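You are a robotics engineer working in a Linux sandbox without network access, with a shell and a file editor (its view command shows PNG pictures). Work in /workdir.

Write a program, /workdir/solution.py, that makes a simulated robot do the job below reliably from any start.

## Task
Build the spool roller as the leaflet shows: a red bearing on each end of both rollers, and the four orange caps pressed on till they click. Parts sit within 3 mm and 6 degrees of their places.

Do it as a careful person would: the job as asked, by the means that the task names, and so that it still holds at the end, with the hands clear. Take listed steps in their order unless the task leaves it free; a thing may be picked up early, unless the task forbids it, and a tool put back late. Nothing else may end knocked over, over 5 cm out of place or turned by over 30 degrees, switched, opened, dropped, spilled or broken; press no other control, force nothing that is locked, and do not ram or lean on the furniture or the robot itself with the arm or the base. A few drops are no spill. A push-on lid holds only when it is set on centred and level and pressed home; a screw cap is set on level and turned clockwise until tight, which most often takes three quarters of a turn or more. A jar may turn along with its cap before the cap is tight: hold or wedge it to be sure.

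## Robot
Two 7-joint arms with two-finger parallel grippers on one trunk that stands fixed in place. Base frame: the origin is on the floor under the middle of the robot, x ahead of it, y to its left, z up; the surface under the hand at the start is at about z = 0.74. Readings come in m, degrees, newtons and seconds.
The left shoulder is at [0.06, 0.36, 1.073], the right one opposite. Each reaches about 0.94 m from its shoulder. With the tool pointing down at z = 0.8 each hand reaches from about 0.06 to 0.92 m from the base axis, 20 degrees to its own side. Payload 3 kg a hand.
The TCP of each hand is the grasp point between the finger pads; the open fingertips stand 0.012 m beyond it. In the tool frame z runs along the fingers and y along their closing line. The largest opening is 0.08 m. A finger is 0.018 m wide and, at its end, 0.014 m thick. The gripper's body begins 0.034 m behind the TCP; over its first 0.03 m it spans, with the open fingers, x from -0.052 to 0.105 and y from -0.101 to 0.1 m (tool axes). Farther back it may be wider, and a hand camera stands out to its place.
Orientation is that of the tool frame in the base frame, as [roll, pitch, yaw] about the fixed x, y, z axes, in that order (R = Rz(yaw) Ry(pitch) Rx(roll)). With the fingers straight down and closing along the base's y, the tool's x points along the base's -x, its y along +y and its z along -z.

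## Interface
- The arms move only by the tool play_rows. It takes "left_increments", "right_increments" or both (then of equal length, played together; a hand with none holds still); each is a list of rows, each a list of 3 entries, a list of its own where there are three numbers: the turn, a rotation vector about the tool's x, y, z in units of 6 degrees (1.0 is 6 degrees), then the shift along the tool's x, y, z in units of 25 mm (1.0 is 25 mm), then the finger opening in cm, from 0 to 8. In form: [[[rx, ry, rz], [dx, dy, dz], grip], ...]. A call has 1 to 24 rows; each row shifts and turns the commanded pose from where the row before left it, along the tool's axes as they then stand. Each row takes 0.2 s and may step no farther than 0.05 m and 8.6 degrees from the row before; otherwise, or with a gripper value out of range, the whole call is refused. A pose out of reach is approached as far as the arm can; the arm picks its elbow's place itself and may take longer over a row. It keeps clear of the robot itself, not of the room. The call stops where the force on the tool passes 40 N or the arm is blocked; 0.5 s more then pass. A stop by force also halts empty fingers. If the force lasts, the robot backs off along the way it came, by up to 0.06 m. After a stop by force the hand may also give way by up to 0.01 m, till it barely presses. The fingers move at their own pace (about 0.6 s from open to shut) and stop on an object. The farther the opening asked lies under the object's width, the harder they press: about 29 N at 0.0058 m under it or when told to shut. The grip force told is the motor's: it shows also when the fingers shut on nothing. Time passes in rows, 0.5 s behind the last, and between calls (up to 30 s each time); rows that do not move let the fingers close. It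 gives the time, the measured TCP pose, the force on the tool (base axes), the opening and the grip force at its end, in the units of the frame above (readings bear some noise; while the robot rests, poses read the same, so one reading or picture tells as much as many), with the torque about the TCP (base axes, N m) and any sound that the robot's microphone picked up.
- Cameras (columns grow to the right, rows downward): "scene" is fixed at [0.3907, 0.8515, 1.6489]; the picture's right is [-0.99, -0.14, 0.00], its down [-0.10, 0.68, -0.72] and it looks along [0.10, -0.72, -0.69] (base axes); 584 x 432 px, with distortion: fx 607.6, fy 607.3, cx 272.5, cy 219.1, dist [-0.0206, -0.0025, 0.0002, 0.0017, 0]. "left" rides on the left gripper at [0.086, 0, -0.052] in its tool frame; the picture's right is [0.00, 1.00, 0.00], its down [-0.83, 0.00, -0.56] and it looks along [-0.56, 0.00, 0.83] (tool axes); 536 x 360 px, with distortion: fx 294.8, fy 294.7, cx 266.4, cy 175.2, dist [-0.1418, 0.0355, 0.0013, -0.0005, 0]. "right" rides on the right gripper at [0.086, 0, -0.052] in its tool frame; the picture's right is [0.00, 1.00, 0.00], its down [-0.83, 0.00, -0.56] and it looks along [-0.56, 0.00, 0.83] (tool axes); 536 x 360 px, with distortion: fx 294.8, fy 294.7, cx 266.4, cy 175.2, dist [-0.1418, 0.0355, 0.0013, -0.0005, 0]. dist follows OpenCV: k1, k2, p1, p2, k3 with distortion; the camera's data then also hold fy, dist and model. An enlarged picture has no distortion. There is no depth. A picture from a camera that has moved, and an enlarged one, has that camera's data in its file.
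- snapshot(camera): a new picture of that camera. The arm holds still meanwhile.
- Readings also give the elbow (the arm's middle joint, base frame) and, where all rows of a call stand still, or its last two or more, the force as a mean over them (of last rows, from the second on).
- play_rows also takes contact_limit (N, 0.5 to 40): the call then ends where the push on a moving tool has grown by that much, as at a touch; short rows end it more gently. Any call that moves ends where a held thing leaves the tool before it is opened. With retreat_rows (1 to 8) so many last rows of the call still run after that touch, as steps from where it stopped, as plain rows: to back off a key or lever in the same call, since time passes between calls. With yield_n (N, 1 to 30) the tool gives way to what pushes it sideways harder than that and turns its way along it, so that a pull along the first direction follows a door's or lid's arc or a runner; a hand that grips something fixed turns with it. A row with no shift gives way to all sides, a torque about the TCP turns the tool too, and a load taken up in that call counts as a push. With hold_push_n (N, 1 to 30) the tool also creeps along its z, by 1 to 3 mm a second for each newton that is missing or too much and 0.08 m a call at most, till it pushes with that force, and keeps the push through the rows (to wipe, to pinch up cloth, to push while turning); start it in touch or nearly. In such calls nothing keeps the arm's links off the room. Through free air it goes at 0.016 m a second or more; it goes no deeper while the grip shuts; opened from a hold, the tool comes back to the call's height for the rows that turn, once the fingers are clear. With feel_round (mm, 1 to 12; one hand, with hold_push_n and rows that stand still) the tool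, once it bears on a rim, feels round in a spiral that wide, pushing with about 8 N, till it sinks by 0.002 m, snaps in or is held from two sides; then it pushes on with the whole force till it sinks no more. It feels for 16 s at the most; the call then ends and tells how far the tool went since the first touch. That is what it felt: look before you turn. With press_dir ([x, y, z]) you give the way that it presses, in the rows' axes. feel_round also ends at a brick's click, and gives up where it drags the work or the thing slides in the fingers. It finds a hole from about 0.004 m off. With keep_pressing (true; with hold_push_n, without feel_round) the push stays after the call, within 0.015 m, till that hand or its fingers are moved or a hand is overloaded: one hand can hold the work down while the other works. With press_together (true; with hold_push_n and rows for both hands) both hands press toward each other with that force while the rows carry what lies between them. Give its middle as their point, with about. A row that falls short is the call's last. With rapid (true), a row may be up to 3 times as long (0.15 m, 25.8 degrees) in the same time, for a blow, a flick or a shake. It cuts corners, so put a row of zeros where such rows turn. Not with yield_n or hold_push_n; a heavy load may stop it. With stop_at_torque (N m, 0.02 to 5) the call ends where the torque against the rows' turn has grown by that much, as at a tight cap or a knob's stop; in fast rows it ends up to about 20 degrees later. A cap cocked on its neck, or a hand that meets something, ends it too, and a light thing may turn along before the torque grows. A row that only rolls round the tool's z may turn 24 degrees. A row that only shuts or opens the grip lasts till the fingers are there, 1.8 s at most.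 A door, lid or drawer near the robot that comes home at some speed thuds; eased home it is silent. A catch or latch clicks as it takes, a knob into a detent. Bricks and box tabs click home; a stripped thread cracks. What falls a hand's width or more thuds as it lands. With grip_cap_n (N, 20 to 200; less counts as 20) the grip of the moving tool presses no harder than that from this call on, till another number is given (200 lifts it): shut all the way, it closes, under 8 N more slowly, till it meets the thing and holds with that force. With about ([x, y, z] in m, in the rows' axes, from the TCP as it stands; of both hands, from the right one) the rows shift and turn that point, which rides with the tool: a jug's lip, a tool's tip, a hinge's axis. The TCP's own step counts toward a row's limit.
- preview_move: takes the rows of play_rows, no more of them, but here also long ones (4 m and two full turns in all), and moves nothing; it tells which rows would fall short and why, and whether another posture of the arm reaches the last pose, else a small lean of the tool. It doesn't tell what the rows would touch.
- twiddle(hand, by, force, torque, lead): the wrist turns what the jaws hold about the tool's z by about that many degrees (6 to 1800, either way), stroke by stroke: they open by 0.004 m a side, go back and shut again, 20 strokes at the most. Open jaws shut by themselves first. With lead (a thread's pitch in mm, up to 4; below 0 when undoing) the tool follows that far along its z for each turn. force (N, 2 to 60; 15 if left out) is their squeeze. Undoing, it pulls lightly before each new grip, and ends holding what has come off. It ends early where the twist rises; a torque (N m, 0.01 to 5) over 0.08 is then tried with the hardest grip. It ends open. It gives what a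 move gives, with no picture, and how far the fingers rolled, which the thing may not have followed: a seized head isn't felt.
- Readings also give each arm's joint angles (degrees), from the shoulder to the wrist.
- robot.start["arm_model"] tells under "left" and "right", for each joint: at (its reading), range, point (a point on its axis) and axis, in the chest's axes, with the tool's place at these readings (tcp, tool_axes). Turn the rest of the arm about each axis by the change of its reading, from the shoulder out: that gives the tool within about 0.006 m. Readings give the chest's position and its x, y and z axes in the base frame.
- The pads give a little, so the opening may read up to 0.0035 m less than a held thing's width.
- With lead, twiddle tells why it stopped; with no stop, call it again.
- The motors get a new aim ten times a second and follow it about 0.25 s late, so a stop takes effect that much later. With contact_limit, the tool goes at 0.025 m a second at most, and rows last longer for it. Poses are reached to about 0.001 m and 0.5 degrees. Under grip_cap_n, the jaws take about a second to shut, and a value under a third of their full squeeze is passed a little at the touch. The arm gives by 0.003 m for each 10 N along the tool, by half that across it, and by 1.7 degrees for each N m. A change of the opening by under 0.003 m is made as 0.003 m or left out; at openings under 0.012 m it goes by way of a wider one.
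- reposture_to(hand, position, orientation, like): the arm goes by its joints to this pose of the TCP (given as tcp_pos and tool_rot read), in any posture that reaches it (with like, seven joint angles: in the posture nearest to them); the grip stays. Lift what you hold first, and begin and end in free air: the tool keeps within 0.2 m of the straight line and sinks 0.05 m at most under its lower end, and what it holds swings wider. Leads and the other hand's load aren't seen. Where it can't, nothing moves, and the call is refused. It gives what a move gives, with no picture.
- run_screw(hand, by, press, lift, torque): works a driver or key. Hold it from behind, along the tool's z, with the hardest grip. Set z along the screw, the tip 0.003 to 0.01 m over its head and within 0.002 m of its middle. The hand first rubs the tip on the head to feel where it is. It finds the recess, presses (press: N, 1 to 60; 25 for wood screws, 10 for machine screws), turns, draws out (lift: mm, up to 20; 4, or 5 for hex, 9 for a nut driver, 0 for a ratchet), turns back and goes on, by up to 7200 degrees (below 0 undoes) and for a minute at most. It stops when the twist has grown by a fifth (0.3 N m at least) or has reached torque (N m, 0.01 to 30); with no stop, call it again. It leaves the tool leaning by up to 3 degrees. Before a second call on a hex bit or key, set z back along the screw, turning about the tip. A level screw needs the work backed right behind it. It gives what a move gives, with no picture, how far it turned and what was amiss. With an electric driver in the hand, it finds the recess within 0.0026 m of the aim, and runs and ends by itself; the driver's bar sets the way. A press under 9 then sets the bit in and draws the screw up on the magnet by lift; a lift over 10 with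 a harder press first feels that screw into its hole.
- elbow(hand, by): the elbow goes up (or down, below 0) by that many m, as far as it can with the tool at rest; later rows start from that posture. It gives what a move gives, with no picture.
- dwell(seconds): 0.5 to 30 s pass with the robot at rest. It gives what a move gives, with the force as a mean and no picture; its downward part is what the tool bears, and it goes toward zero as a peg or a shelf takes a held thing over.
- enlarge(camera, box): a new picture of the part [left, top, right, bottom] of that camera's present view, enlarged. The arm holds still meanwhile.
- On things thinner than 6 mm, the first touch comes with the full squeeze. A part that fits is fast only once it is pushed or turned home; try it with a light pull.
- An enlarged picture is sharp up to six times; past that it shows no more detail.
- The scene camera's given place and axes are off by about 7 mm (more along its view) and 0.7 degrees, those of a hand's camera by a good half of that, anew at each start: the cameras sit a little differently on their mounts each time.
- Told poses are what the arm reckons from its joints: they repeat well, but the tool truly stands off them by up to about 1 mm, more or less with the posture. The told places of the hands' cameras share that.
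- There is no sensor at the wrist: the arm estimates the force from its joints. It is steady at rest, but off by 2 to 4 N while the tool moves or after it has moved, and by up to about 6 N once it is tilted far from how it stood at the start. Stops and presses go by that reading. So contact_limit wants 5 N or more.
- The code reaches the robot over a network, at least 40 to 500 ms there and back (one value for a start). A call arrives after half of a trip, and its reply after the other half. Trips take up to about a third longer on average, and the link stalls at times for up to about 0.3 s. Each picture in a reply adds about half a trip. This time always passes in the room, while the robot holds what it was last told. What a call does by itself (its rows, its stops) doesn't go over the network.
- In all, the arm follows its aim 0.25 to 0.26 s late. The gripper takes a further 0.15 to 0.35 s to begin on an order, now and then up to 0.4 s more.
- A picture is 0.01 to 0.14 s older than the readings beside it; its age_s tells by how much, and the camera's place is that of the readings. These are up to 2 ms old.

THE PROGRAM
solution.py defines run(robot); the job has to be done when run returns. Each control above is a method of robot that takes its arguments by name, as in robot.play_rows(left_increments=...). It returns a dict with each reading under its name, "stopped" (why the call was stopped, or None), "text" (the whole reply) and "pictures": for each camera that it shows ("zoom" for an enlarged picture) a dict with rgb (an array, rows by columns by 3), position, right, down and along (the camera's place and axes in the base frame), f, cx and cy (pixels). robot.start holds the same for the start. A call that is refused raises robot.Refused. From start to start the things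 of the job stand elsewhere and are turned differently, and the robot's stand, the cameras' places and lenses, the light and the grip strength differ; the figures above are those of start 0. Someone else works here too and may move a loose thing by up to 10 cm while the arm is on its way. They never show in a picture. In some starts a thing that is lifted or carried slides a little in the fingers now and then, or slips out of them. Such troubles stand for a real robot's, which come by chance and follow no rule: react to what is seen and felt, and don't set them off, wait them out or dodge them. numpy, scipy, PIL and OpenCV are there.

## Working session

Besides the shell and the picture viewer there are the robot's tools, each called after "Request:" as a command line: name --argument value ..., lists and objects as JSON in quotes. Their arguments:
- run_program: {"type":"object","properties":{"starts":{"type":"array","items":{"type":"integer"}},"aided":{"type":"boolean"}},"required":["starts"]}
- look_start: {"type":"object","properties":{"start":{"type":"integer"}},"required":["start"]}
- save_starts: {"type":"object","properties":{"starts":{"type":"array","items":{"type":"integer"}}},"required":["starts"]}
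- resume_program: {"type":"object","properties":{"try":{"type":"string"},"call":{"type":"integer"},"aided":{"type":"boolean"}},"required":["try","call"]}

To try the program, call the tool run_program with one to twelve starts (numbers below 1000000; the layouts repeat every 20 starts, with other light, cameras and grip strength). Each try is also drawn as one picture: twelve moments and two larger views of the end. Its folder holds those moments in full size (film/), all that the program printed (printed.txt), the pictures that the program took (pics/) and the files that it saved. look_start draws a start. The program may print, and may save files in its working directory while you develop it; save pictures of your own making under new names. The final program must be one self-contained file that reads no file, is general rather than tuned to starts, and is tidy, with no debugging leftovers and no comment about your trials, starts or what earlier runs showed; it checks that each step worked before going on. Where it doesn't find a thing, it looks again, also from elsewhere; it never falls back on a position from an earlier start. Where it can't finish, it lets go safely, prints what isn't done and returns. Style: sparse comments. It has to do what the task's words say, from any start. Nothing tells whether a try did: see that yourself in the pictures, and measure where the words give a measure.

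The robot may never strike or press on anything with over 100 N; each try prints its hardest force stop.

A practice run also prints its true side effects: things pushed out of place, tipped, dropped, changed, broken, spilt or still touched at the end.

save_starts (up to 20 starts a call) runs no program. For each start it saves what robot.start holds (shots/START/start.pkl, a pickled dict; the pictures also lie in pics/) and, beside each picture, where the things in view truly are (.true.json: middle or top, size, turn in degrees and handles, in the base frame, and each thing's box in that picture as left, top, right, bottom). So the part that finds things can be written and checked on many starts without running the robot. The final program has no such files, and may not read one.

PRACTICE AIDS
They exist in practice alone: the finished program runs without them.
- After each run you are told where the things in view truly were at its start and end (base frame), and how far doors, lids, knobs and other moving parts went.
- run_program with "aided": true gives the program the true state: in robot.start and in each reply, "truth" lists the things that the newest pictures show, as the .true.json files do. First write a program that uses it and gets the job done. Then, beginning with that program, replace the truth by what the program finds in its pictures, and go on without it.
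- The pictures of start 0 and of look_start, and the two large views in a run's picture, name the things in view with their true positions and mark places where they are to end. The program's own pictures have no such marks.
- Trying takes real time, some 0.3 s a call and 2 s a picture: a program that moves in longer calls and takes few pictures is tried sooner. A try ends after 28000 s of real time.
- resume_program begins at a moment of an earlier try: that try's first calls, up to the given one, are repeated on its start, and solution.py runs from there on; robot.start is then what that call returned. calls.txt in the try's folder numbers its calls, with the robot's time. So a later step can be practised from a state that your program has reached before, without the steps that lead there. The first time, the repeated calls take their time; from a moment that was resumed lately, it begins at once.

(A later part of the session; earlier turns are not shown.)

```bash
cd /workdir; cat shots/1/pics/000_scene.true.json; echo; python3 -c "
import json,pickle
for s in range(20):
    T={}
    for c in ['scene','left','right']:
        for t in json.load(open(f'shots/{s}/pics/000_{c}.true.json'))['things']:
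            k=(t['name'],tuple(t.get('centre',t.get('top',()))))
            T[k]=t
    d=pickle.load(open(f'shots/{s}/start.pkl','rb'))
    print(s,d['left_tcp_pos'],d['left_tool_rot'],d['right_tcp_pos'],d['right_tool_rot'],d['pictures']['scene']['position'])
    for k in sorted(T):
        if 'frame' in k[0] or 'cap' in k[0] or s<3: print('   ',{a:b for a,b in T[k].items() if a not in ('box','size')})
"
```

```text
{"time_s": 0.0, "things": [{"name": "white roller", "centre": [0.51, 0.075, 0.771], "size": [0.028, 0.028, 0.112], "yaw": -178.0, "tilt": 90, "foot_top_z": [0.757, 0.785], "box": [144, 287, 177, 347]}, {"name": "white roller", "centre": [0.51, -0.335, 0.771], "size": [0.028, 0.028, 0.112], "yaw": -178.0, "tilt": 90, "foot_top_z": [0.757, 0.785], "box": [201, 151, 222, 183]}, {"name": "red ball bearing", "centre": [0.435, 0.02, 0.765], "size": [0.026, 0.026, 0.008], "yaw": 180.0, "tilt": 90, "foot_top_z": [0.752, 0.778], "box": [209, 288, 226, 301]}, {"name": "red ball bearing", "centre": [0.435, 0.1, 0.765], "size": [0.026, 0.026, 0.008], "yaw": 180.0, "tilt": 90, "foot_top_z": [0.752, 0.778], "box": [199, 328, 218, 342]}, {"name": "red ball bearing", "centre": [0.435, -0.28, 0.765], "size": [0.026, 0.026, 0.008], "yaw": 180.0, "tilt": 90, "foot_top_z": [0.752, 0.778], "box": [238, 180, 251, 190]}, {"name": "red ball bearing", "centre": [0.435, -0.36, 0.765], "size": [0.026, 0.026, 0.008], "yaw": 180.0, "tilt": 90, "foot_top_z": [0.752, 0.778], "box": [243, 159, 255, 170]}, {"name": "orange bearing cap", "centre": [0.296, -0.131, 0.753], "size": [0.013, 0.048, 0.025], "yaw": 179.0, "tilt": 51, "foot_top_z": [0.74, 0.766], "box": [302, 230, 319, 258]}, {"name": "orange bearing cap", "centre": [0.417, 0.176, 0.758], "size": [0.013, 0.048, 0.025], "yaw": 96.0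, "tilt": 90, "foot_top_z": [0.752, 0.765], "box": [193, 372, 230, 398]}, {"name": "orange bearing cap", "centre": [0.334, -0.289, 0.758], "size": [0.013, 0.048, 0.025], "yaw": -88.0, "tilt": 90, "foot_top_z": [0.752, 0.765], "box": [282, 183, 306, 196]}, {"name": "orange bearing cap", "centre": [0.31, -0.349, 0.758], "size": [0.013, 0.048, 0.025], "yaw": 170.0, "tilt": 90, "foot_top_z": [0.752, 0.765], "box": [295, 165, 319, 183]}, {"name": "leaflet", "centre": [0.716, -0.126, 0.873], "size": [0.42, 0.193, 0.265], "yaw": -95.0, "tilt": 0, "foot_top_z": [0.74, 1.005], "box": [-40, 99, 169, 330]}, {"name": "blue cloth", "centre": [0.614, 0.315, 0.763], "corners": [[0.537, 0.339, 0.741], [0.544, 0.226, 0.747], [0.704, 0.341, 0.784], [0.688, 0.383, 0.756]], "top_z": 0.809, "own_corners": [[0.537, 0.339, 0.741], [0.544, 0.226, 0.747], [0.691, 0.349, 0.741], [0.598, 0.377, 0.758]], "lies_open": 0.21, "box": [-40, 405, 111, 454]}, {"name": "black roller frame", "centre": [0.43, -0.13, 0.769], "size": [0.152, 0.136, 0.034], "yaw": -90.0, "tilt": 0, "foot_top_z": [0.752, 0.786], "box": [189, 204, 277, 270]}, {"name": "spool roller kit board", "centre": [0.43, -0.13, 0.753], "size": [0.64, 0.25, 0.026], "yaw": -90.0, "tilt": 0, "foot_top_z": [0.74, 0.766], "box": [108, 146, 311, 408]}]}
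0 [0.5265, 0.1335, 1.0986] [-180.0, 0.0, -180.0] [0.5402, -0.3161, 1.0547] [-180.0, 0.0, -180.0] [0.3907 0.8515 1.6489]
    {'name': 'black roller frame', 'centre': [0.58, -0.08, 0.769], 'yaw': -90.0, 'tilt': 0, 'foot_top_z': [0.752, 0.786]}
    {'name': 'orange bearing cap', 'centre': [0.452, 0.064, 0.757], 'yaw': -158.0, 'tilt': 90, 'foot_top_z': [0.74, 0.775]}
    {'name': 'orange bearing cap', 'centre': [0.486, -0.316, 0.758], 'yaw': -37.0, 'tilt': 90, 'foot_top_z': [0.752, 0.765]}
    {'name': 'orange bearing cap', 'centre': [0.489, 0.222, 0.758], 'yaw': 58.0, 'tilt': 90, 'foot_top_z': [0.752, 0.765]}
    {'name': 'orange bearing cap', 'centre': [0.537, -0.241, 0.758], 'yaw': 161.0, 'tilt': 90, 'foot_top_z': [0.752, 0.765]}
    {'name': 'red ball bearing', 'centre': [0.585, -0.31, 0.765], 'yaw': -180.0, 'tilt': 90, 'foot_top_z': [0.752, 0.778]}
    {'name': 'red ball bearing', 'centre': [0.585, -0.23, 0.765], 'yaw': -180.0, 'tilt': 90, 'foot_top_z': [0.752, 0.778]}
    {'name': 'red ball bearing', 'centre': [0.585, 0.07, 0.765], 'yaw': -180.0, 'tilt': 90, 'foot_top_z': [0.752, 0.778]}
    {'name': 'red ball bearing', 'centre': [0.585, 0.15, 0.765], 'yaw': -180.0, 'tilt': 90, 'foot_top_z': [0.752, 0.778]}
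    {'name': 'spool roller kit board', 'centre': [0.58, -0.08, 0.753], 'yaw': -90.0, 'tilt': 0, 'foot_top_z': [0.74, 0.766]}
    {'name': 'white roller', 'centre': [0.66, -0.285, 0.771], 'yaw': -178.0, 'tilt': 90, 'foot_top_z': [0.757, 0.785]}
    {'name': 'white roller', 'centre': [0.66, 0.125, 0.771], 'yaw': -178.0, 'tilt': 90, 'foot_top_z': [0.757, 0.785]}
1 [0.5434, 0.1036, 1.0917] [179.9, 0.0, -180.0] [0.515, -0.4495, 0.9965] [-180.0, 0.0, 180.0] [0.3065 0.5674 1.3516]
    {'name': 'black roller frame', 'centre': [0.43, -0.13, 0.769], 'yaw': -90.0, 'tilt': 0, 'foot_top_z': [0.752, 0.786]}
    {'name': 'blue cloth', 'centre': [0.614, 0.315, 0.763], 'corners': [[0.537, 0.339, 0.741], [0.544, 0.226, 0.747], [0.704, 0.341, 0.784], [0.688, 0.383, 0.756]], 'top_z': 0.809, 'own_corners': [[0.537, 0.339, 0.741], [0.544, 0.226, 0.747], [0.691, 0.349, 0.741], [0.598, 0.377, 0.758]], 'lies_open': 0.21}
    {'name': 'leaflet', 'centre': [0.716, -0.126, 0.873], 'yaw': -95.0, 'tilt': 0, 'foot_top_z': [0.74, 1.005]}
    {'name': 'orange bearing cap', 'centre': [0.296, -0.131, 0.753], 'yaw': 179.0, 'tilt': 51, 'foot_top_z': [0.74, 0.766]}
    {'name': 'orange bearing cap', 'centre': [0.31, -0.349, 0.758], 'yaw': 170.0, 'tilt': 90, 'foot_top_z': [0.752, 0.765]}
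    {'name': 'orange bearing cap', 'centre': [0.334, -0.289, 0.758], 'yaw': -88.0, 'tilt': 90, 'foot_top_z': [0.752, 0.765]}
    {'name': 'orange bearing cap', 'centre': [0.417, 0.176, 0.758], 'yaw': 96.0, 'tilt': 90, 'foot_top_z': [0.752, 0.765]}
    {'name': 'red ball bearing', 'centre': [0.435, -0.36, 0.765], 'yaw': 180.0, 'tilt': 90, 'foot_top_z': [0.752, 0.778]}
    {'name': 'red ball bearing', 'centre': [0.435, -0.28, 0.765], 'yaw': 180.0, 'tilt': 90, 'foot_top_z': [0.752, 0.778]}
    {'name': 'red ball bearing', 'centre': [0.435, 0.02, 0.765], 'yaw': 180.0, 'tilt': 90, 'foot_top_z': [0.752, 0.778]}
    {'name': 'red ball bearing', 'centre': [0.435, 0.1, 0.765], 'yaw': 180.0, 'tilt': 90, 'foot_top_z': [0.752, 0.778]}
    {'name': 'spool roller kit board', 'centre': [0.43, -0.13, 0.753], 'yaw': -90.0, 'tilt': 0, 'foot_top_z': [0.74, 0.766]}
    {'name': 'white roller', 'centre': [0.51, -0.335, 0.771], 'yaw': -178.0, 'tilt': 90, 'foot_top_z': [0.757, 0.785]}
    {'name': 'white roller', 'centre': [0.51, 0.075, 0.771], 'yaw': -178.0, 'tilt': 90, 'foot_top_z': [0.757, 0.785]}
2 [0.6395, 0.2113, 1.0739] [-180.0, -0.1, -180.0] [0.5143, -0.2588, 1.0369] [180.0, 0.0, -180.0] [0.2179 0.1047 1.7224]
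    {'name': 'black roller frame', 'centre': [0.48, -0.03, 0.769], 'yaw': -90.0, 'tilt': 0, 'foot_top_z': [0.752, 0.786]}
    {'name': 'blue cloth', 'centre': [0.664, 0.415, 0.763], 'corners': [[0.587, 0.439, 0.741], [0.594, 0.326, 0.747], [0.754, 0.441, 0.784], [0.738, 0.483, 0.756]], 'top_z': 0.809, 'own_corners': [[0.587, 0.439, 0.741], [0.594, 0.326, 0.747], [0.741, 0.449, 0.741], [0.648, 0.477, 0.758]], 'lies_open': 0.21}
    {'name': 'leaflet', 'centre': [0.766, -0.143, 0.873], 'yaw': -102.0, 'tilt': 0, 'foot_top_z': [0.74, 1.005]}
    {'name': 'orange bearing cap', 'centre': [0.333, -0.336, 0.753], 'yaw': 178.0, 'tilt': 90, 'foot_top_z': [0.74, 0.765]}
    {'name': 'orange bearing cap', 'centre': [0.342, 0.084, 0.754], 'yaw': 180.0, 'tilt': 105, 'foot_top_z': [0.74, 0.769]}
    {'name': 'orange bearing cap', 'centre': [0.355, 0.226, 0.758], 'yaw': -146.0, 'tilt': 90, 'foot_top_z': [0.752, 0.765]}
    {'name': 'orange bearing cap', 'centre': [0.366, -0.189, 0.758], 'yaw': 179.0, 'tilt': 90, 'foot_top_z': [0.752, 0.765]}
    {'name': 'red ball bearing', 'centre': [0.485, -0.26, 0.765], 'yaw': -180.0, 'tilt': 90, 'foot_top_z': [0.752, 0.778]}
    {'name': 'red ball bearing', 'centre': [0.485, -0.18, 0.765], 'yaw': -180.0, 'tilt': 90, 'foot_top_z': [0.752, 0.778]}
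    {'name': 'red ball bearing', 'centre': [0.485, 0.12, 0.765], 'yaw': -180.0, 'tilt': 90, 'foot_top_z': [0.752, 0.778]}
    {'name': 'red ball bearing', 'centre': [0.485, 0.2, 0.765], 'yaw': -180.0, 'tilt': 90, 'foot_top_z': [0.752, 0.778]}
    {'name': 'spool roller kit board', 'centre': [0.48, -0.03, 0.753], 'yaw': -90.0, 'tilt': 0, 'foot_top_z': [0.74, 0.766]}
    {'name': 'white roller', 'centre': [0.56, -0.235, 0.771], 'yaw': -178.0, 'tilt': 90, 'foot_top_z': [0.757, 0.785]}
    {'name': 'white roller', 'centre': [0.56, 0.175, 0.771], 'yaw': -178.0, 'tilt': 90, 'foot_top_z': [0.757, 0.785]}
3 [0.5388, 0.1735, 1.0192] [180.0, 0.1, -179.9] [0.5868, -0.3344, 1.0891] [-180.0, 0.1, 179.9] [ 0.2514 -0.6223  1.5418]
    {'name': 'black roller frame', 'centre': [0.43, -0.08, 0.769], 'yaw': -90.0, 'tilt': 0, 'foot_top_z': [0.752, 0.786]}
    {'name': 'orange bearing cap', 'centre': [0.28, -0.239, 0.752], 'yaw': 142.0, 'tilt': 120, 'foot_top_z': [0.74, 0.764]}
    {'name': 'orange bearing cap', 'centre': [0.309, 0.083, 0.758], 'yaw': 171.0, 'tilt': 90, 'foot_top_z': [0.752, 0.765]}
    {'name': 'orange bearing cap', 'centre': [0.324, -0.314, 0.758], 'yaw': 121.0, 'tilt': 90, 'foot_top_z': [0.752, 0.765]}
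    {'name': 'orange bearing cap', 'centre': [0.435, 0.181, 0.758], 'yaw': 82.0, 'tilt': 90, 'foot_top_z': [0.752, 0.765]}
4 [0.5419, 0.4106, 1.0939] [180.0, 0.0, -180.0] [0.6868, -0.1207, 1.0082] [-180.0, 0.0, 179.9] [-0.032   0.6097  1.3267]
    {'name': 'black roller frame', 'centre': [0.53, 0.07, 0.769], 'yaw': -90.0, 'tilt': 0, 'foot_top_z': [0.752, 0.786]}
    {'name': 'orange bearing cap', 'centre': [0.442, 0.327, 0.758], 'yaw': -132.0, 'tilt': 90, 'foot_top_z': [0.752, 0.765]}
    {'name': 'orange bearing cap', 'centre': [0.451, 0.187, 0.758], 'yaw': 21.0, 'tilt': 90, 'foot_top_z': [0.752, 0.765]}
    {'name': 'orange bearing cap', 'centre': [0.481, -0.095, 0.758], 'yaw': -151.0, 'tilt': 90, 'foot_top_z': [0.752, 0.765]}
    {'name': 'orange bearing cap', 'centre': [0.487, -0.209, 0.758], 'yaw': 12.0, 'tilt': 90, 'foot_top_z': [0.752, 0.765]}
5 [0.6655, 0.1719, 1.0724] [-180.0, 0.0, 180.0] [0.5475, -0.2497, 1.0865] [180.0, 0.0, -180.0] [ 0.1812 -0.6977  1.3161]
    {'name': 'black roller frame', 'centre': [0.53, -0.08, 0.769], 'yaw': -90.0, 'tilt': 0, 'foot_top_z': [0.752, 0.786]}
    {'name': 'orange bearing cap', 'centre': [0.422, -0.24, 0.758], 'yaw': 6.0, 'tilt': 90, 'foot_top_z': [0.752, 0.765]}
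    {'name': 'orange bearing cap', 'centre': [0.434, 0.166, 0.758], 'yaw': -76.0, 'tilt': 90, 'foot_top_z': [0.752, 0.765]}
    {'name': 'orange bearing cap', 'centre': [0.481, -0.345, 0.758], 'yaw': 85.0, 'tilt': 90, 'foot_top_z': [0.752, 0.765]}
    {'name': 'orange bearing cap', 'centre': [0.519, 0.021, 0.758], 'yaw': 89.0, 'tilt': 90, 'foot_top_z': [0.752, 0.765]}
6 [0.491, 0.2118, 1.0533] [-180.0, 0.0, 180.0] [0.5814, -0.1904, 1.0966] [-180.0, 0.0, 180.0] [ 0.1592 -0.5208  1.4671]
    {'name': 'black roller frame', 'centre': [0.58, -0.03, 0.769], 'yaw': -90.0, 'tilt': 0, 'foot_top_z': [0.752, 0.786]}
    {'name': 'orange bearing cap', 'centre': [0.444, 0.264, 0.755], 'yaw': -180.0, 'tilt': 76, 'foot_top_z': [0.74, 0.77]}
    {'name': 'orange bearing cap', 'centre': [0.462, 0.074, 0.758], 'yaw': 129.0, 'tilt': 90, 'foot_top_z': [0.752, 0.765]}
    {'name': 'orange bearing cap', 'centre': [0.5, -0.195, 0.758], 'yaw': 176.0, 'tilt': 90, 'foot_top_z': [0.752, 0.765]}
    {'name': 'orange bearing cap', 'centre': [0.623, -0.276, 0.758], 'yaw': 177.0, 'tilt': 90, 'foot_top_z': [0.752, 0.765]}
7 [0.4803, 0.0701, 1.0293] [-179.9, 0.0, -180.0] [0.4514, -0.2645, 1.0627] [179.9, 0.0, -179.9] [-0.0028 -0.8688  1.7335]
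    {'name': 'black roller frame', 'centre': [0.48, -0.13, 0.769], 'yaw': -90.0, 'tilt': 0, 'foot_top_z': [0.752, 0.786]}
    {'name': 'orange bearing cap', 'centre': [0.318, 0.188, 0.746], 'yaw': 174.0, 'tilt': 90, 'foot_top_z': [0.74, 0.753]}
    {'name': 'orange bearing cap', 'centre': [0.387, 0.019, 0.758], 'yaw': -164.0, 'tilt': 90, 'foot_top_z': [0.752, 0.765]}
    {'name': 'orange bearing cap', 'centre': [0.422, -0.294, 0.758], 'yaw': -52.0, 'tilt': 90, 'foot_top_z': [0.752, 0.765]}
    {'name': 'orange bearing cap', 'centre': [0.441, -0.393, 0.758], 'yaw': 107.0, 'tilt': 90, 'foot_top_z': [0.752, 0.765]}
8 [0.5192, 0.2724, 1.0583] [-180.0, -0.1, 180.0] [0.5121, -0.1783, 1.0783] [180.0, 0.0, 180.0] [0.2172 0.6202 1.4571]
    {'name': 'black roller frame', 'centre': [0.48, 0.02, 0.769], 'yaw': -90.0, 'tilt': 0, 'foot_top_z': [0.752, 0.786]}
    {'name': 'orange bearing cap', 'centre': [0.34, -0.222, 0.754], 'yaw': 180.0, 'tilt': 82, 'foot_top_z': [0.74, 0.769]}
    {'name': 'orange bearing cap', 'centre': [0.41, -0.13, 0.764], 'yaw': -90.0, 'tilt': 0, 'foot_top_z': [0.752, 0.777]}
    {'name': 'orange bearing cap', 'centre': [0.437, 0.307, 0.758], 'yaw': 136.0, 'tilt': 90, 'foot_top_z': [0.752, 0.765]}
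    {'name': 'orange bearing cap', 'centre': [0.524, 0.138, 0.758], 'yaw': 107.0, 'tilt': 90, 'foot_top_z': [0.752, 0.765]}
9 [0.5228, 0.2663, 1.0185] [-180.0, 0.0, 180.0] [0.544, -0.2593, 0.9955] [180.0, 0.0, -180.0] [ 0.2064 -0.0395  1.7264]
    {'name': 'black roller frame', 'centre': [0.48, -0.03, 0.769], 'yaw': -90.0, 'tilt': 0, 'foot_top_z': [0.752, 0.786]}
    {'name': 'orange bearing cap', 'centre': [0.367, 0.09, 0.758], 'yaw': -119.0, 'tilt': 90, 'foot_top_z': [0.752, 0.765]}
    {'name': 'orange bearing cap', 'centre': [0.381, -0.183, 0.758], 'yaw': -48.0, 'tilt': 90, 'foot_top_z': [0.752, 0.765]}
    {'name': 'orange bearing cap', 'centre': [0.496, -0.287, 0.758], 'yaw': 91.0, 'tilt': 90, 'foot_top_z': [0.752, 0.765]}
    {'name': 'orange bearing cap', 'centre': [0.511, 0.294, 0.757], 'yaw': 90.0, 'tilt': 116, 'foot_top_z': [0.74, 0.775]}
10 [0.5986, 0.1669, 1.0668] [-179.9, -0.1, -179.7] [0.458, -0.3055, 1.022] [-180.0, 0.0, 179.9] [0.2673 0.555  1.3364]
    {'name': 'black roller frame', 'centre': [0.58, -0.08, 0.769], 'yaw': -90.0, 'tilt': 0, 'foot_top_z': [0.752, 0.786]}
    {'name': 'orange bearing cap', 'centre': [0.484, 0.17, 0.758], 'yaw': 1.0, 'tilt': 90, 'foot_top_z': [0.752, 0.765]}
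    {'name': 'orange bearing cap', 'centre': [0.508, 0.036, 0.758], 'yaw': -88.0, 'tilt': 90, 'foot_top_z': [0.752, 0.765]}
    {'name': 'orange bearing cap', 'centre': [0.51, -0.358, 0.758], 'yaw': -146.0, 'tilt': 90, 'foot_top_z': [0.752, 0.765]}
    {'name': 'orange bearing cap', 'centre': [0.51, -0.23, 0.764], 'yaw': -90.0, 'tilt': 0, 'foot_top_z': [0.752, 0.777]}
11 [0.4924, 0.3958, 1.0007] [-180.0, 0.1, -179.9] [0.5269, -0.1491, 1.0374] [-180.0, 0.0, 180.0] [ 0.1842 -0.0071  1.7233]
    {'name': 'black roller frame', 'centre': [0.48, 0.07, 0.769], 'yaw': -90.0, 'tilt': 0, 'foot_top_z': [0.752, 0.786]}
    {'name': 'orange bearing cap', 'centre': [0.334, -0.084, 0.746], 'yaw': 169.0, 'tilt': 90, 'foot_top_z': [0.74, 0.753]}
    {'name': 'orange bearing cap', 'centre': [0.386, 0.205, 0.758], 'yaw': -5.0, 'tilt': 90, 'foot_top_z': [0.752, 0.765]}
    {'name': 'orange bearing cap', 'centre': [0.39, -0.193, 0.758], 'yaw': 20.0, 'tilt': 90, 'foot_top_z': [0.752, 0.765]}
    {'name': 'orange bearing cap', 'centre': [0.394, 0.364, 0.758], 'yaw': 1.0, 'tilt': 90, 'foot_top_z': [0.752, 0.765]}
12 [0.6168, 0.1448, 1.0626] [180.0, 0.0, -180.0] [0.5278, -0.2207, 1.0487] [180.0, 0.0, -180.0] [0.2719 0.6123 1.3148]
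    {'name': 'black roller frame', 'centre': [0.58, -0.08, 0.769], 'yaw': -90.0, 'tilt': 0, 'foot_top_z': [0.752, 0.786]}
    {'name': 'orange bearing cap', 'centre': [0.463, -0.335, 0.758], 'yaw': 0.0, 'tilt': 90, 'foot_top_z': [0.752, 0.765]}
    {'name': 'orange bearing cap', 'centre': [0.51, -0.23, 0.764], 'yaw': -90.0, 'tilt': 0, 'foot_top_z': [0.752, 0.777]}
    {'name': 'orange bearing cap', 'centre': [0.513, 0.035, 0.758], 'yaw': -92.0, 'tilt': 90, 'foot_top_z': [0.752, 0.765]}
    {'name': 'orange bearing cap', 'centre': [0.618, 0.243, 0.758], 'yaw': 90.0, 'tilt': 121, 'foot_top_z': [0.74, 0.776]}
13 [0.5308, 0.3094, 1.0426] [180.0, 0.0, -179.9] [0.6002, -0.1572, 1.0997] [-180.0, 0.0, -179.9] [0.0331 0.59   1.3794]
    {'name': 'black roller frame', 'centre': [0.53, 0.07, 0.769], 'yaw': -90.0, 'tilt': 0, 'foot_top_z': [0.752, 0.786]}
    {'name': 'orange bearing cap', 'centre': [0.397, 0.373, 0.755], 'yaw': -179.0, 'tilt': 112, 'foot_top_z': [0.74, 0.771]}
    {'name': 'orange bearing cap', 'centre': [0.446, -0.188, 0.758], 'yaw': -161.0, 'tilt': 90, 'foot_top_z': [0.752, 0.765]}
    {'name': 'orange bearing cap', 'centre': [0.476, -0.09, 0.758], 'yaw': 109.0, 'tilt': 90, 'foot_top_z': [0.752, 0.765]}
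    {'name': 'orange bearing cap', 'centre': [0.489, 0.198, 0.758], 'yaw': 143.0, 'tilt': 90, 'foot_top_z': [0.752, 0.765]}
14 [0.6293, 0.2282, 1.004] [180.0, 0.0, -180.0] [0.4904, -0.3334, 1.0722] [-180.0, 0.0, -180.0] [ 0.0771 -0.7144  1.373 ]
    {'name': 'black roller frame', 'centre': [0.48, -0.08, 0.769], 'yaw': -90.0, 'tilt': 0, 'foot_top_z': [0.752, 0.786]}
    {'name': 'orange bearing cap', 'centre': [0.344, 0.148, 0.755], 'yaw': 169.0, 'tilt': 90, 'foot_top_z': [0.74, 0.769]}
    {'name': 'orange bearing cap', 'centre': [0.347, -0.03, 0.756], 'yaw': -180.0, 'tilt': 90, 'foot_top_z': [0.74, 0.771]}
    {'name': 'orange bearing cap', 'centre': [0.38, -0.238, 0.758], 'yaw': -151.0, 'tilt': 90, 'foot_top_z': [0.752, 0.765]}
    {'name': 'orange bearing cap', 'centre': [0.48, -0.355, 0.758], 'yaw': 151.0, 'tilt': 90, 'foot_top_z': [0.752, 0.765]}
15 [0.4784, 0.2466, 1.0411] [-180.0, 0.1, -180.0] [0.6411, -0.2797, 1.0902] [-180.0, 0.1, -180.0] [0.0997 0.6453 1.3626]
    {'name': 'black roller frame', 'centre': [0.43, -0.03, 0.769], 'yaw': -90.0, 'tilt': 0, 'foot_top_z': [0.752, 0.786]}
    {'name': 'orange bearing cap', 'centre': [0.316, -0.182, 0.758], 'yaw': 180.0, 'tilt': 90, 'foot_top_z': [0.752, 0.765]}
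    {'name': 'orange bearing cap', 'centre': [0.351, 0.234, 0.758], 'yaw': -60.0, 'tilt': 90, 'foot_top_z': [0.752, 0.765]}
    {'name': 'orange bearing cap', 'centre': [0.367, -0.242, 0.758], 'yaw': 95.0, 'tilt': 90, 'foot_top_z': [0.752, 0.765]}
    {'name': 'orange bearing cap', 'centre': [0.379, 0.102, 0.758], 'yaw': 84.0, 'tilt': 90, 'foot_top_z': [0.752, 0.765]}
16 [0.6412, 0.2448, 1.0729] [180.0, 0.1, 180.0] [0.5052, -0.2586, 1.0738] [180.0, 0.0, -179.9] [ 0.1324 -0.6739  1.3544]
    {'name': 'black roller frame', 'centre': [0.53, -0.08, 0.769], 'yaw': -90.0, 'tilt': 0, 'foot_top_z': [0.752, 0.786]}
    {'name': 'orange bearing cap', 'centre': [0.386, -0.232, 0.746], 'yaw': 16.0, 'tilt': 90, 'foot_top_z': [0.74, 0.753]}
    {'name': 'orange bearing cap', 'centre': [0.387, -0.03, 0.752], 'yaw': -168.0, 'tilt': 119, 'foot_top_z': [0.74, 0.764]}
    {'name': 'orange bearing cap', 'centre': [0.417, -0.321, 0.758], 'yaw': 167.0, 'tilt': 90, 'foot_top_z': [0.752, 0.765]}
    {'name': 'orange bearing cap', 'centre': [0.431, 0.278, 0.746], 'yaw': 90.0, 'tilt': 90, 'foot_top_z': [0.74, 0.753]}
17 [0.5617, 0.2503, 1.0132] [180.0, 0.1, 180.0] [0.5203, -0.2169, 1.047] [180.0, 0.0, -180.0] [ 0.2256 -0.6689  1.3354]
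    {'name': 'black roller frame', 'centre': [0.48, -0.03, 0.769], 'yaw': -90.0, 'tilt': 0, 'foot_top_z': [0.752, 0.786]}
    {'name': 'orange bearing cap', 'centre': [0.384, -0.193, 0.758], 'yaw': 6.0, 'tilt': 90, 'foot_top_z': [0.752, 0.765]}
    {'name': 'orange bearing cap', 'centre': [0.401, 0.247, 0.758], 'yaw': -21.0, 'tilt': 90, 'foot_top_z': [0.752, 0.765]}
    {'name': 'orange bearing cap', 'centre': [0.438, 0.146, 0.758], 'yaw': 36.0, 'tilt': 90, 'foot_top_z': [0.752, 0.765]}
    {'name': 'orange bearing cap', 'centre': [0.441, -0.237, 0.758], 'yaw': 25.0, 'tilt': 90, 'foot_top_z': [0.752, 0.765]}
18 [0.5337, 0.1367, 1.0019] [-180.0, 0.0, -180.0] [0.5045, -0.2191, 1.0699] [179.9, 0.0, 180.0] [ 0.2253 -0.7011  1.4159]
    {'name': 'black roller frame', 'centre': [0.48, -0.08, 0.769], 'yaw': -90.0, 'tilt': 0, 'foot_top_z': [0.752, 0.786]}
    {'name': 'orange bearing cap', 'centre': [0.332, 0.174, 0.752], 'yaw': -159.0, 'tilt': 180, 'foot_top_z': [0.74, 0.765]}
    {'name': 'orange bearing cap', 'centre': [0.41, -0.23, 0.764], 'yaw': -90.0, 'tilt': 0, 'foot_top_z': [0.752, 0.777]}
    {'name': 'orange bearing cap', 'centre': [0.441, -0.349, 0.758], 'yaw': 67.0, 'tilt': 90, 'foot_top_z': [0.752, 0.765]}
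    {'name': 'orange bearing cap', 'centre': [0.51, 0.025, 0.758], 'yaw': -88.0, 'tilt': 90, 'foot_top_z': [0.752, 0.765]}
19 [0.4969, 0.2443, 1.0432] [180.0, 0.0, -179.9] [0.5445, -0.109, 1.0045] [180.0, 0.0, -179.9] [0.0337 0.6626 1.3748]
    {'name': 'black roller frame', 'centre': [0.43, 0.02, 0.769], 'yaw': -90.0, 'tilt': 0, 'foot_top_z': [0.752, 0.786]}
    {'name': 'orange bearing cap', 'centre': [0.299, 0.111, 0.756], 'yaw': 155.0, 'tilt': 90, 'foot_top_z': [0.74, 0.772]}
    {'name': 'orange bearing cap', 'centre': [0.34, -0.257, 0.758], 'yaw': -147.0, 'tilt': 90, 'foot_top_z': [0.752, 0.765]}
    {'name': 'orange bearing cap', 'centre': [0.36, -0.13, 0.764], 'yaw': -90.0, 'tilt': 0, 'foot_top_z': [0.752, 0.777]}
    {'name': 'orange bearing cap', 'centre': [0.402, 0.29, 0.758], 'yaw': -82.0, 'tilt': 90, 'foot_top_z': [0.752, 0.765]}
```

View /workdir/pics/all1.png

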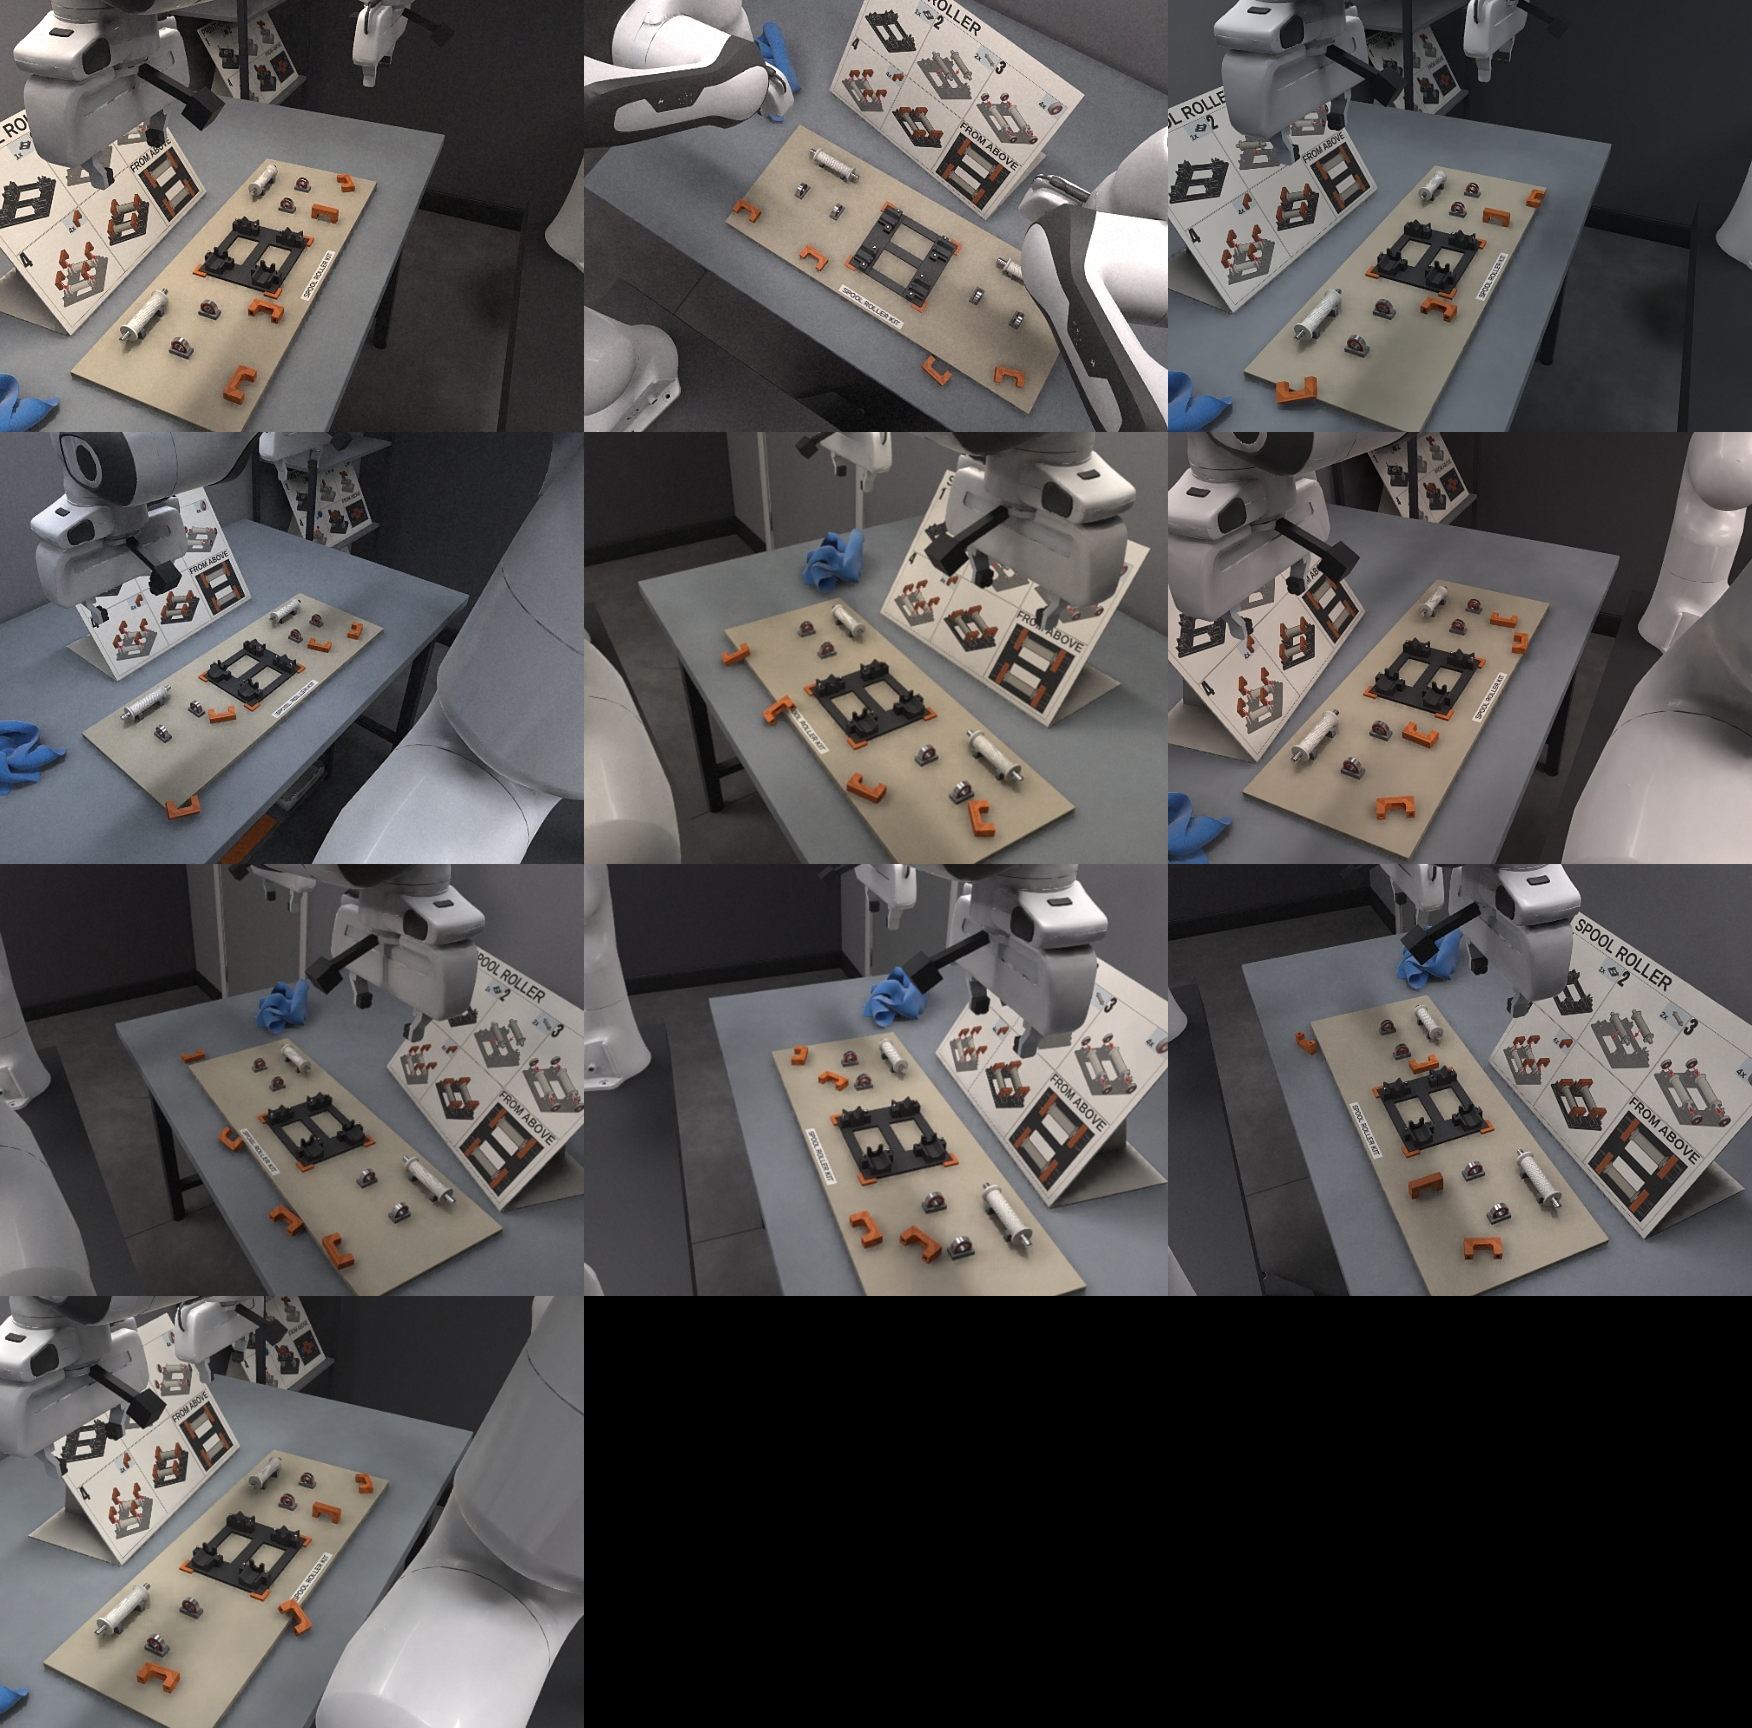

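```bash
mkdir -p /workdir/dev; cd /workdir; cat > dev/lib0.py <<'EOF'
import numpy as np, cv2, pickle, json
from scipy.spatial.transform import Rotation as Rot
np.set_printoptions(precision=4, suppress=True, linewidth=160)
DOWN = np.diag([-1.0, 1.0, -1.0])
def rz(a): return Rot.from_euler('z', a, degrees=True).as_matrix()
def ry(a): return Rot.from_euler('y', a, degrees=True).as_matrix()
def rx(a): return Rot.from_euler('x', a, degrees=True).as_matrix()
CAM_P = np.array([0.086, 0, -0.052])
CAM_R = np.array([[0, 1, 0], [-0.8273, 0, -0.5617], [-0.5617, 0, 0.8273]]).T
class Arm:
    def __init__(s, robot, name):
        s.robot, s.name = robot, name
        s.grip = 8.0
        s.take(robot.start)
    def take(s, r):
        s.r = r
        n = s.name
        s.p = np.array(r[n + '_tcp_pos'])
        s.R = Rot.from_euler('xyz', r[n + '_tool_rot'], degrees=True).as_matrix()
        s.f = np.array(r[n + '_ft_force']); s.w = r[n + '_grip_width']; s.q = r[n + '_joint angles']
    def rows(s, p, R, step=0.04, turn=8.0, grip=None, p0=None, R0=None):
        p0 = s.p if p0 is None else p0; R0 = s.R if R0 is None else R0
        rv = Rot.from_matrix(R0.T @ R).as_rotvec()
        n = int(max(1, np.ceil(np.linalg.norm(p - p0) / step), np.ceil(np.degrees(np.linalg.norm(rv)) / turn)))
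        out = []
        for i in range(n):
            Ri = R0 @ Rot.from_rotvec(rv * i / n).as_matrix()
            out.append([list(map(float, np.degrees(rv) / n / 6)), list(map(float, Ri.T @ (p - p0) / n / 0.025)), float(s.grip if grip is None else grip)])
        return out
    def play(s, rows, **kw):
        for i in range(0, len(rows), 24):
            r = s.robot.play_rows(**{s.name + '_increments': rows[i:i + 24]}, **kw)
            s.take(r)
            if r['stopped']:
                print('STOP', r['stopped']); break
        return r
    def go(s, p, R=None, step=0.04, turn=8.0, **kw):
        p = np.array(p, float); R = s.R if R is None else R
        r = s.play(s.rows(p, R, step, turn), **kw)
        print(s.name, 'go', p, 'err', (s.p - p) * 1000, np.degrees(Rot.from_matrix(R.T @ s.R).as_rotvec()), 'f', s.f, 'w', s.w, 'q', s.q, 't', r['time'])
        return r
    def jaws(s, g, **kw):
        s.grip = g
        r = s.play([[[0, 0, 0], [0, 0, 0], g]], **kw)
        print(s.name, 'jaws', g, 'w', s.w, r[s.name + '_grip_force'], 'f', s.f, 't', r['time'])
        return r
    def aim(s, target, d, yaw=0, pitch=0):
        R = rz(yaw) @ ry(pitch) @ DOWN
        return np.array(target) - R @ CAM_R[:, 2] * d - R @ CAM_P, R
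def project(pic, P):
    P = np.atleast_2d(P) - pic['position']
    x, y, z = P @ pic['right'], P @ pic['down'], P @ pic['along']
    x, y = x / z, y / z
    if 'dist' in pic:
        k1, k2, p1, p2, k3 = pic['dist']; r2 = x * x + y * y; g = 1 + k1 * r2 + k2 * r2 * r2 + k3 * r2 ** 3
        x, y = x * g + 2 * p1 * x * y + p2 * (r2 + 2 * x * x), y * g + p1 * (r2 + 2 * y * y) + 2 * p2 * x * y
    return np.stack([pic['f'] * x + pic['cx'], pic.get('fy', pic['f']) * y + pic['cy']], 1)
def save(name, pic):
    pickle.dump(pic, open(name + '.pkl', 'wb'))
    cv2.imwrite(name + '.png', pic['rgb'][..., ::-1])
EOF
cat > dev/exp1.py <<'EOF'
def zoom(robot, arm, name, box):
    r = robot.enlarge(camera=arm.name, box=box)
    p = r['pictures']['zoom']
    print(name, {k: (v if k != 'rgb' else v.shape) for k, v in p.items()}, r.get('time'))
    save(name, p)
    return r
def run(robot):
    L, R = Arm(robot, 'left'), Arm(robot, 'right')
    print(robot.start.get('truth'))
    F = np.array([0.58, -0.08, 0.77])
    L.go([0.45, 0.35, 1.1])
    r = R.go(*R.aim(F, 0.25, 0, 0))
    print(r.keys(), r['pictures'].keys(), r['text'])
    r = robot.snapshot(camera='right'); print(r.keys(), r['text']); save('a0', r['pictures']['right'])
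    r = zoom(robot, R, 'a1', [146, 85, 386, 265]); print(r.keys(), r['text'])
    R.go(*R.aim(F + [-0.035, -0.05, 0], 0.17, 0, 0))
    zoom(robot, R, 'a2', [186, 115, 346, 235])
    R.go(*R.aim(F + [-0.035, -0.05, 0], 0.19, 80, 0))
    zoom(robot, R, 'a3', [186, 115, 346, 235])
    R.go(*R.aim(F + [-0.035, -0.05, 0], 0.19, 0, 34))
    zoom(robot, R, 'a4', [186, 115, 346, 235])
    R.go(*R.aim([0.537, -0.241, 0.758], 0.17, 0, 0))
    zoom(robot, R, 'a5', [186, 115, 346, 235])
    R.go(*R.aim([0.486, -0.316, 0.758], 0.17, 0, 0))
    zoom(robot, R, 'a6', [186, 115, 346, 235])
    R.go(*R.aim([0.585, -0.31, 0.765], 0.17, 70, 0))
    zoom(robot, R, 'a7', [206, 130, 326, 220])
    R.go(*R.aim([0.66, -0.285, 0.765], 0.19, 0, 0))
    zoom(robot, R, 'a8', [146, 85, 386, 265])
    R.go([0.45, -0.1, 1.0], ry(-35) @ DOWN)
    r = robot.snapshot(camera='right'); save('a9', r['pictures']['right'])
    zoom(robot, R, 'a10', [100, 60, 436, 300])
EOF
cat dev/lib0.py dev/exp1.py > solution.py
```

```text
(no output)
```

Request:
run_program --starts '[0]' --aided true

```text
start 0: the program ran to its end; ended at 24 s after 21 calls; force stops 0; side effects: none; picture: runs/002_start0/film.png
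truly, at the start (base frame, m): white roller middle [0.66, 0.125, 0.771], turned -178.0 degrees; white roller middle [0.66, -0.285, 0.771], turned -178.0 degrees; red ball bearing middle [0.585, 0.07, 0.765], turned -180.0 degrees; red ball bearing middle [0.585, 0.15, 0.765], turned -180.0 degrees; red ball bearing middle [0.585, -0.23, 0.765], turned -180.0 degrees; red ball bearing middle [0.585, -0.31, 0.765], turned -180.0 degrees; orange bearing cap middle [0.452, 0.064, 0.757], turned -158.0 degrees; orange bearing cap middle [0.489, 0.222, 0.758], turned 58.0 degrees; orange bearing cap middle [0.537, -0.241, 0.758], turned 161.0 degrees; orange bearing cap middle [0.486, -0.316, 0.758], turned -37.0 degrees; black roller frame middle [0.58, -0.08, 0.769], turned -90.0 degrees; spool roller kit board middle [0.58, -0.08, 0.753], turned -90.0 degrees
truly, at the end (base frame, m): white roller middle [0.66, 0.125, 0.771], turned -178.0 degrees; white roller middle [0.66, -0.285, 0.771], turned -178.0 degrees; red ball bearing middle [0.585, 0.07, 0.765], turned -180.0 degrees; red ball bearing middle [0.585, 0.15, 0.765], turned -180.0 degrees; red ball bearing middle [0.585, -0.23, 0.765], turned -180.0 degrees; red ball bearing middle [0.585, -0.31, 0.765], turned -180.0 degrees; orange bearing cap middle [0.452, 0.064, 0.757], turned -158.0 degrees; orange bearing cap middle [0.489, 0.222, 0.758], turned 58.0 degrees; orange bearing cap middle [0.537, -0.241, 0.758], turned 161.0 degrees; orange bearing cap middle [0.486, -0.316, 0.758], turned -37.0 degrees; black roller frame middle [0.58, -0.08, 0.769], turned -90.0 degrees; spool roller kit board middle [0.58, -0.08, 0.753], turned -90.0 degrees
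 [-0.2121  0.1999  0.1658] f [ 0.3 -0.5 -1.5] w 0.08 q [8.8, 39.2, 13.4, 91.4, 3.8, 82.1, 20.3] t 12.1
a4 {'position': array([ 0.5454, -0.1288,  0.9588]), 'right': array([0.0061, 1.    , 0.0005]), 'down': array([ 1.    , -0.0061, -0.0023]), 'along': array([-0.0022,  0.0006, -1.    ]), 'f': 862.6, 'cx': 269.0, 'cy': 179.4, 'age_s': 0.093, 'rgb': (357, 536, 3)} None
right go [ 0.5275 -0.241   0.8466] err [-0.811 -0.4   -0.941] [-0.1997 -0.2003  0.1997] f [ 0.2 -0.1  1.1] w 0.08 q [5.2, 13.1, 8.5, 141.2, -4.2, 25.6, 17.4] t 14.0
a5 {'position': array([ 0.4403, -0.2398,  0.8972]), 'right': array([0.0056, 1.    , 0.0019]), 'down': array([ 0.8258, -0.0057,  0.5639]), 'along': array([ 0.5639, -0.0016, -0.8258]), 'f': 862.6, 'cx': 269.0, 'cy': 179.4, 'age_s': 0.082, 'rgb': (357, 536, 3)} None
right go [ 0.4765 -0.316   0.8466] err [0.789 0.    0.659] [ 0.3003  0.099  -0.4003] f [0.1 0.4 0.7] w 0.08 q [-0.6, 5.5, 6.3, 152.6, -2.3, 22.1, 7.4] t 15.5
a6 {'position': array([ 0.3913, -0.315 ,  0.8987]), 'right': array([-0.0037,  1.    , -0.0058]), 'down': array([0.8287, 0.0063, 0.5597]), 'along': array([ 0.5597, -0.0028, -0.8287]), 'f': 862.6, 'cx': 269.0, 'cy': 179.4, 'age_s': 0.08, 'rgb': (357, 536, 3)} None
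right go [ 0.5818 -0.3189  0.8536] err [-0.5546 -0.1833 -0.341 ] [-0.2001  0.0998  0.1002] f [ 0.6  0.2 -0.6] w 0.08 q [-9.7, 17.5, 13.5, 132.7, -8.1, 30.7, -59.7] t 18.3
a7 {'position': array([ 0.5523, -0.3993,  0.9053]), 'right': array([-0.9375,  0.3479,  0.0022]), 'down': array([0.2893, 0.7759, 0.5607]), 'along': array([ 0.1934,  0.5263, -0.828 ]), 'f': 1159.3, 'cx': 269.4, 'cy': 179.5, 'age_s': 0.069, 'rgb': (357, 536, 3)} None
right go [ 0.6393 -0.285   0.8702] err [ 0.723 -0.2    1.013] [-0.3003  0.099   0.4003] f [0.4 0.5 0.4] w 0.08 q [4.7, 22.7, 2.6, 119.8, -1.2, 37.6, 8.4] t 21.0
a8 {'position': array([ 0.5537, -0.2838,  0.9228]), 'right': array([0.0062, 1.    , 0.0049]), 'down': array([ 0.828 , -0.0079,  0.5606]), 'along': array([ 0.5606,  0.0006, -0.828 ]), 'f': 563.4, 'cx': 268.5, 'cy': 179.4, 'age_s': 0.082, 'rgb': (357, 536, 3)} None
right go [ 0.45 -0.1   1.  ] err [-1.9 -0.5 -2.3] [ 0.0541 -0.4017 -0.4889] f [-0.5  0.7  2. ] w 0.08 q [16.8, -15.2, 16.0, 154.1, -55.7, 17.6, 83.3] t 23.6
a10 {'position': array([ 0.3479, -0.1004,  0.9896]), 'right': array([-0.0061,  1.    , -0.0045]), 'down': array([0.3503, 0.0063, 0.9366]), 'along': array([ 0.9366,  0.0041, -0.3504]), 'f': 408.0, 'cx': 265.0, 'cy': 171.7, 'age_s': 0.088, 'rgb': (357, 536, 3)} None
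```

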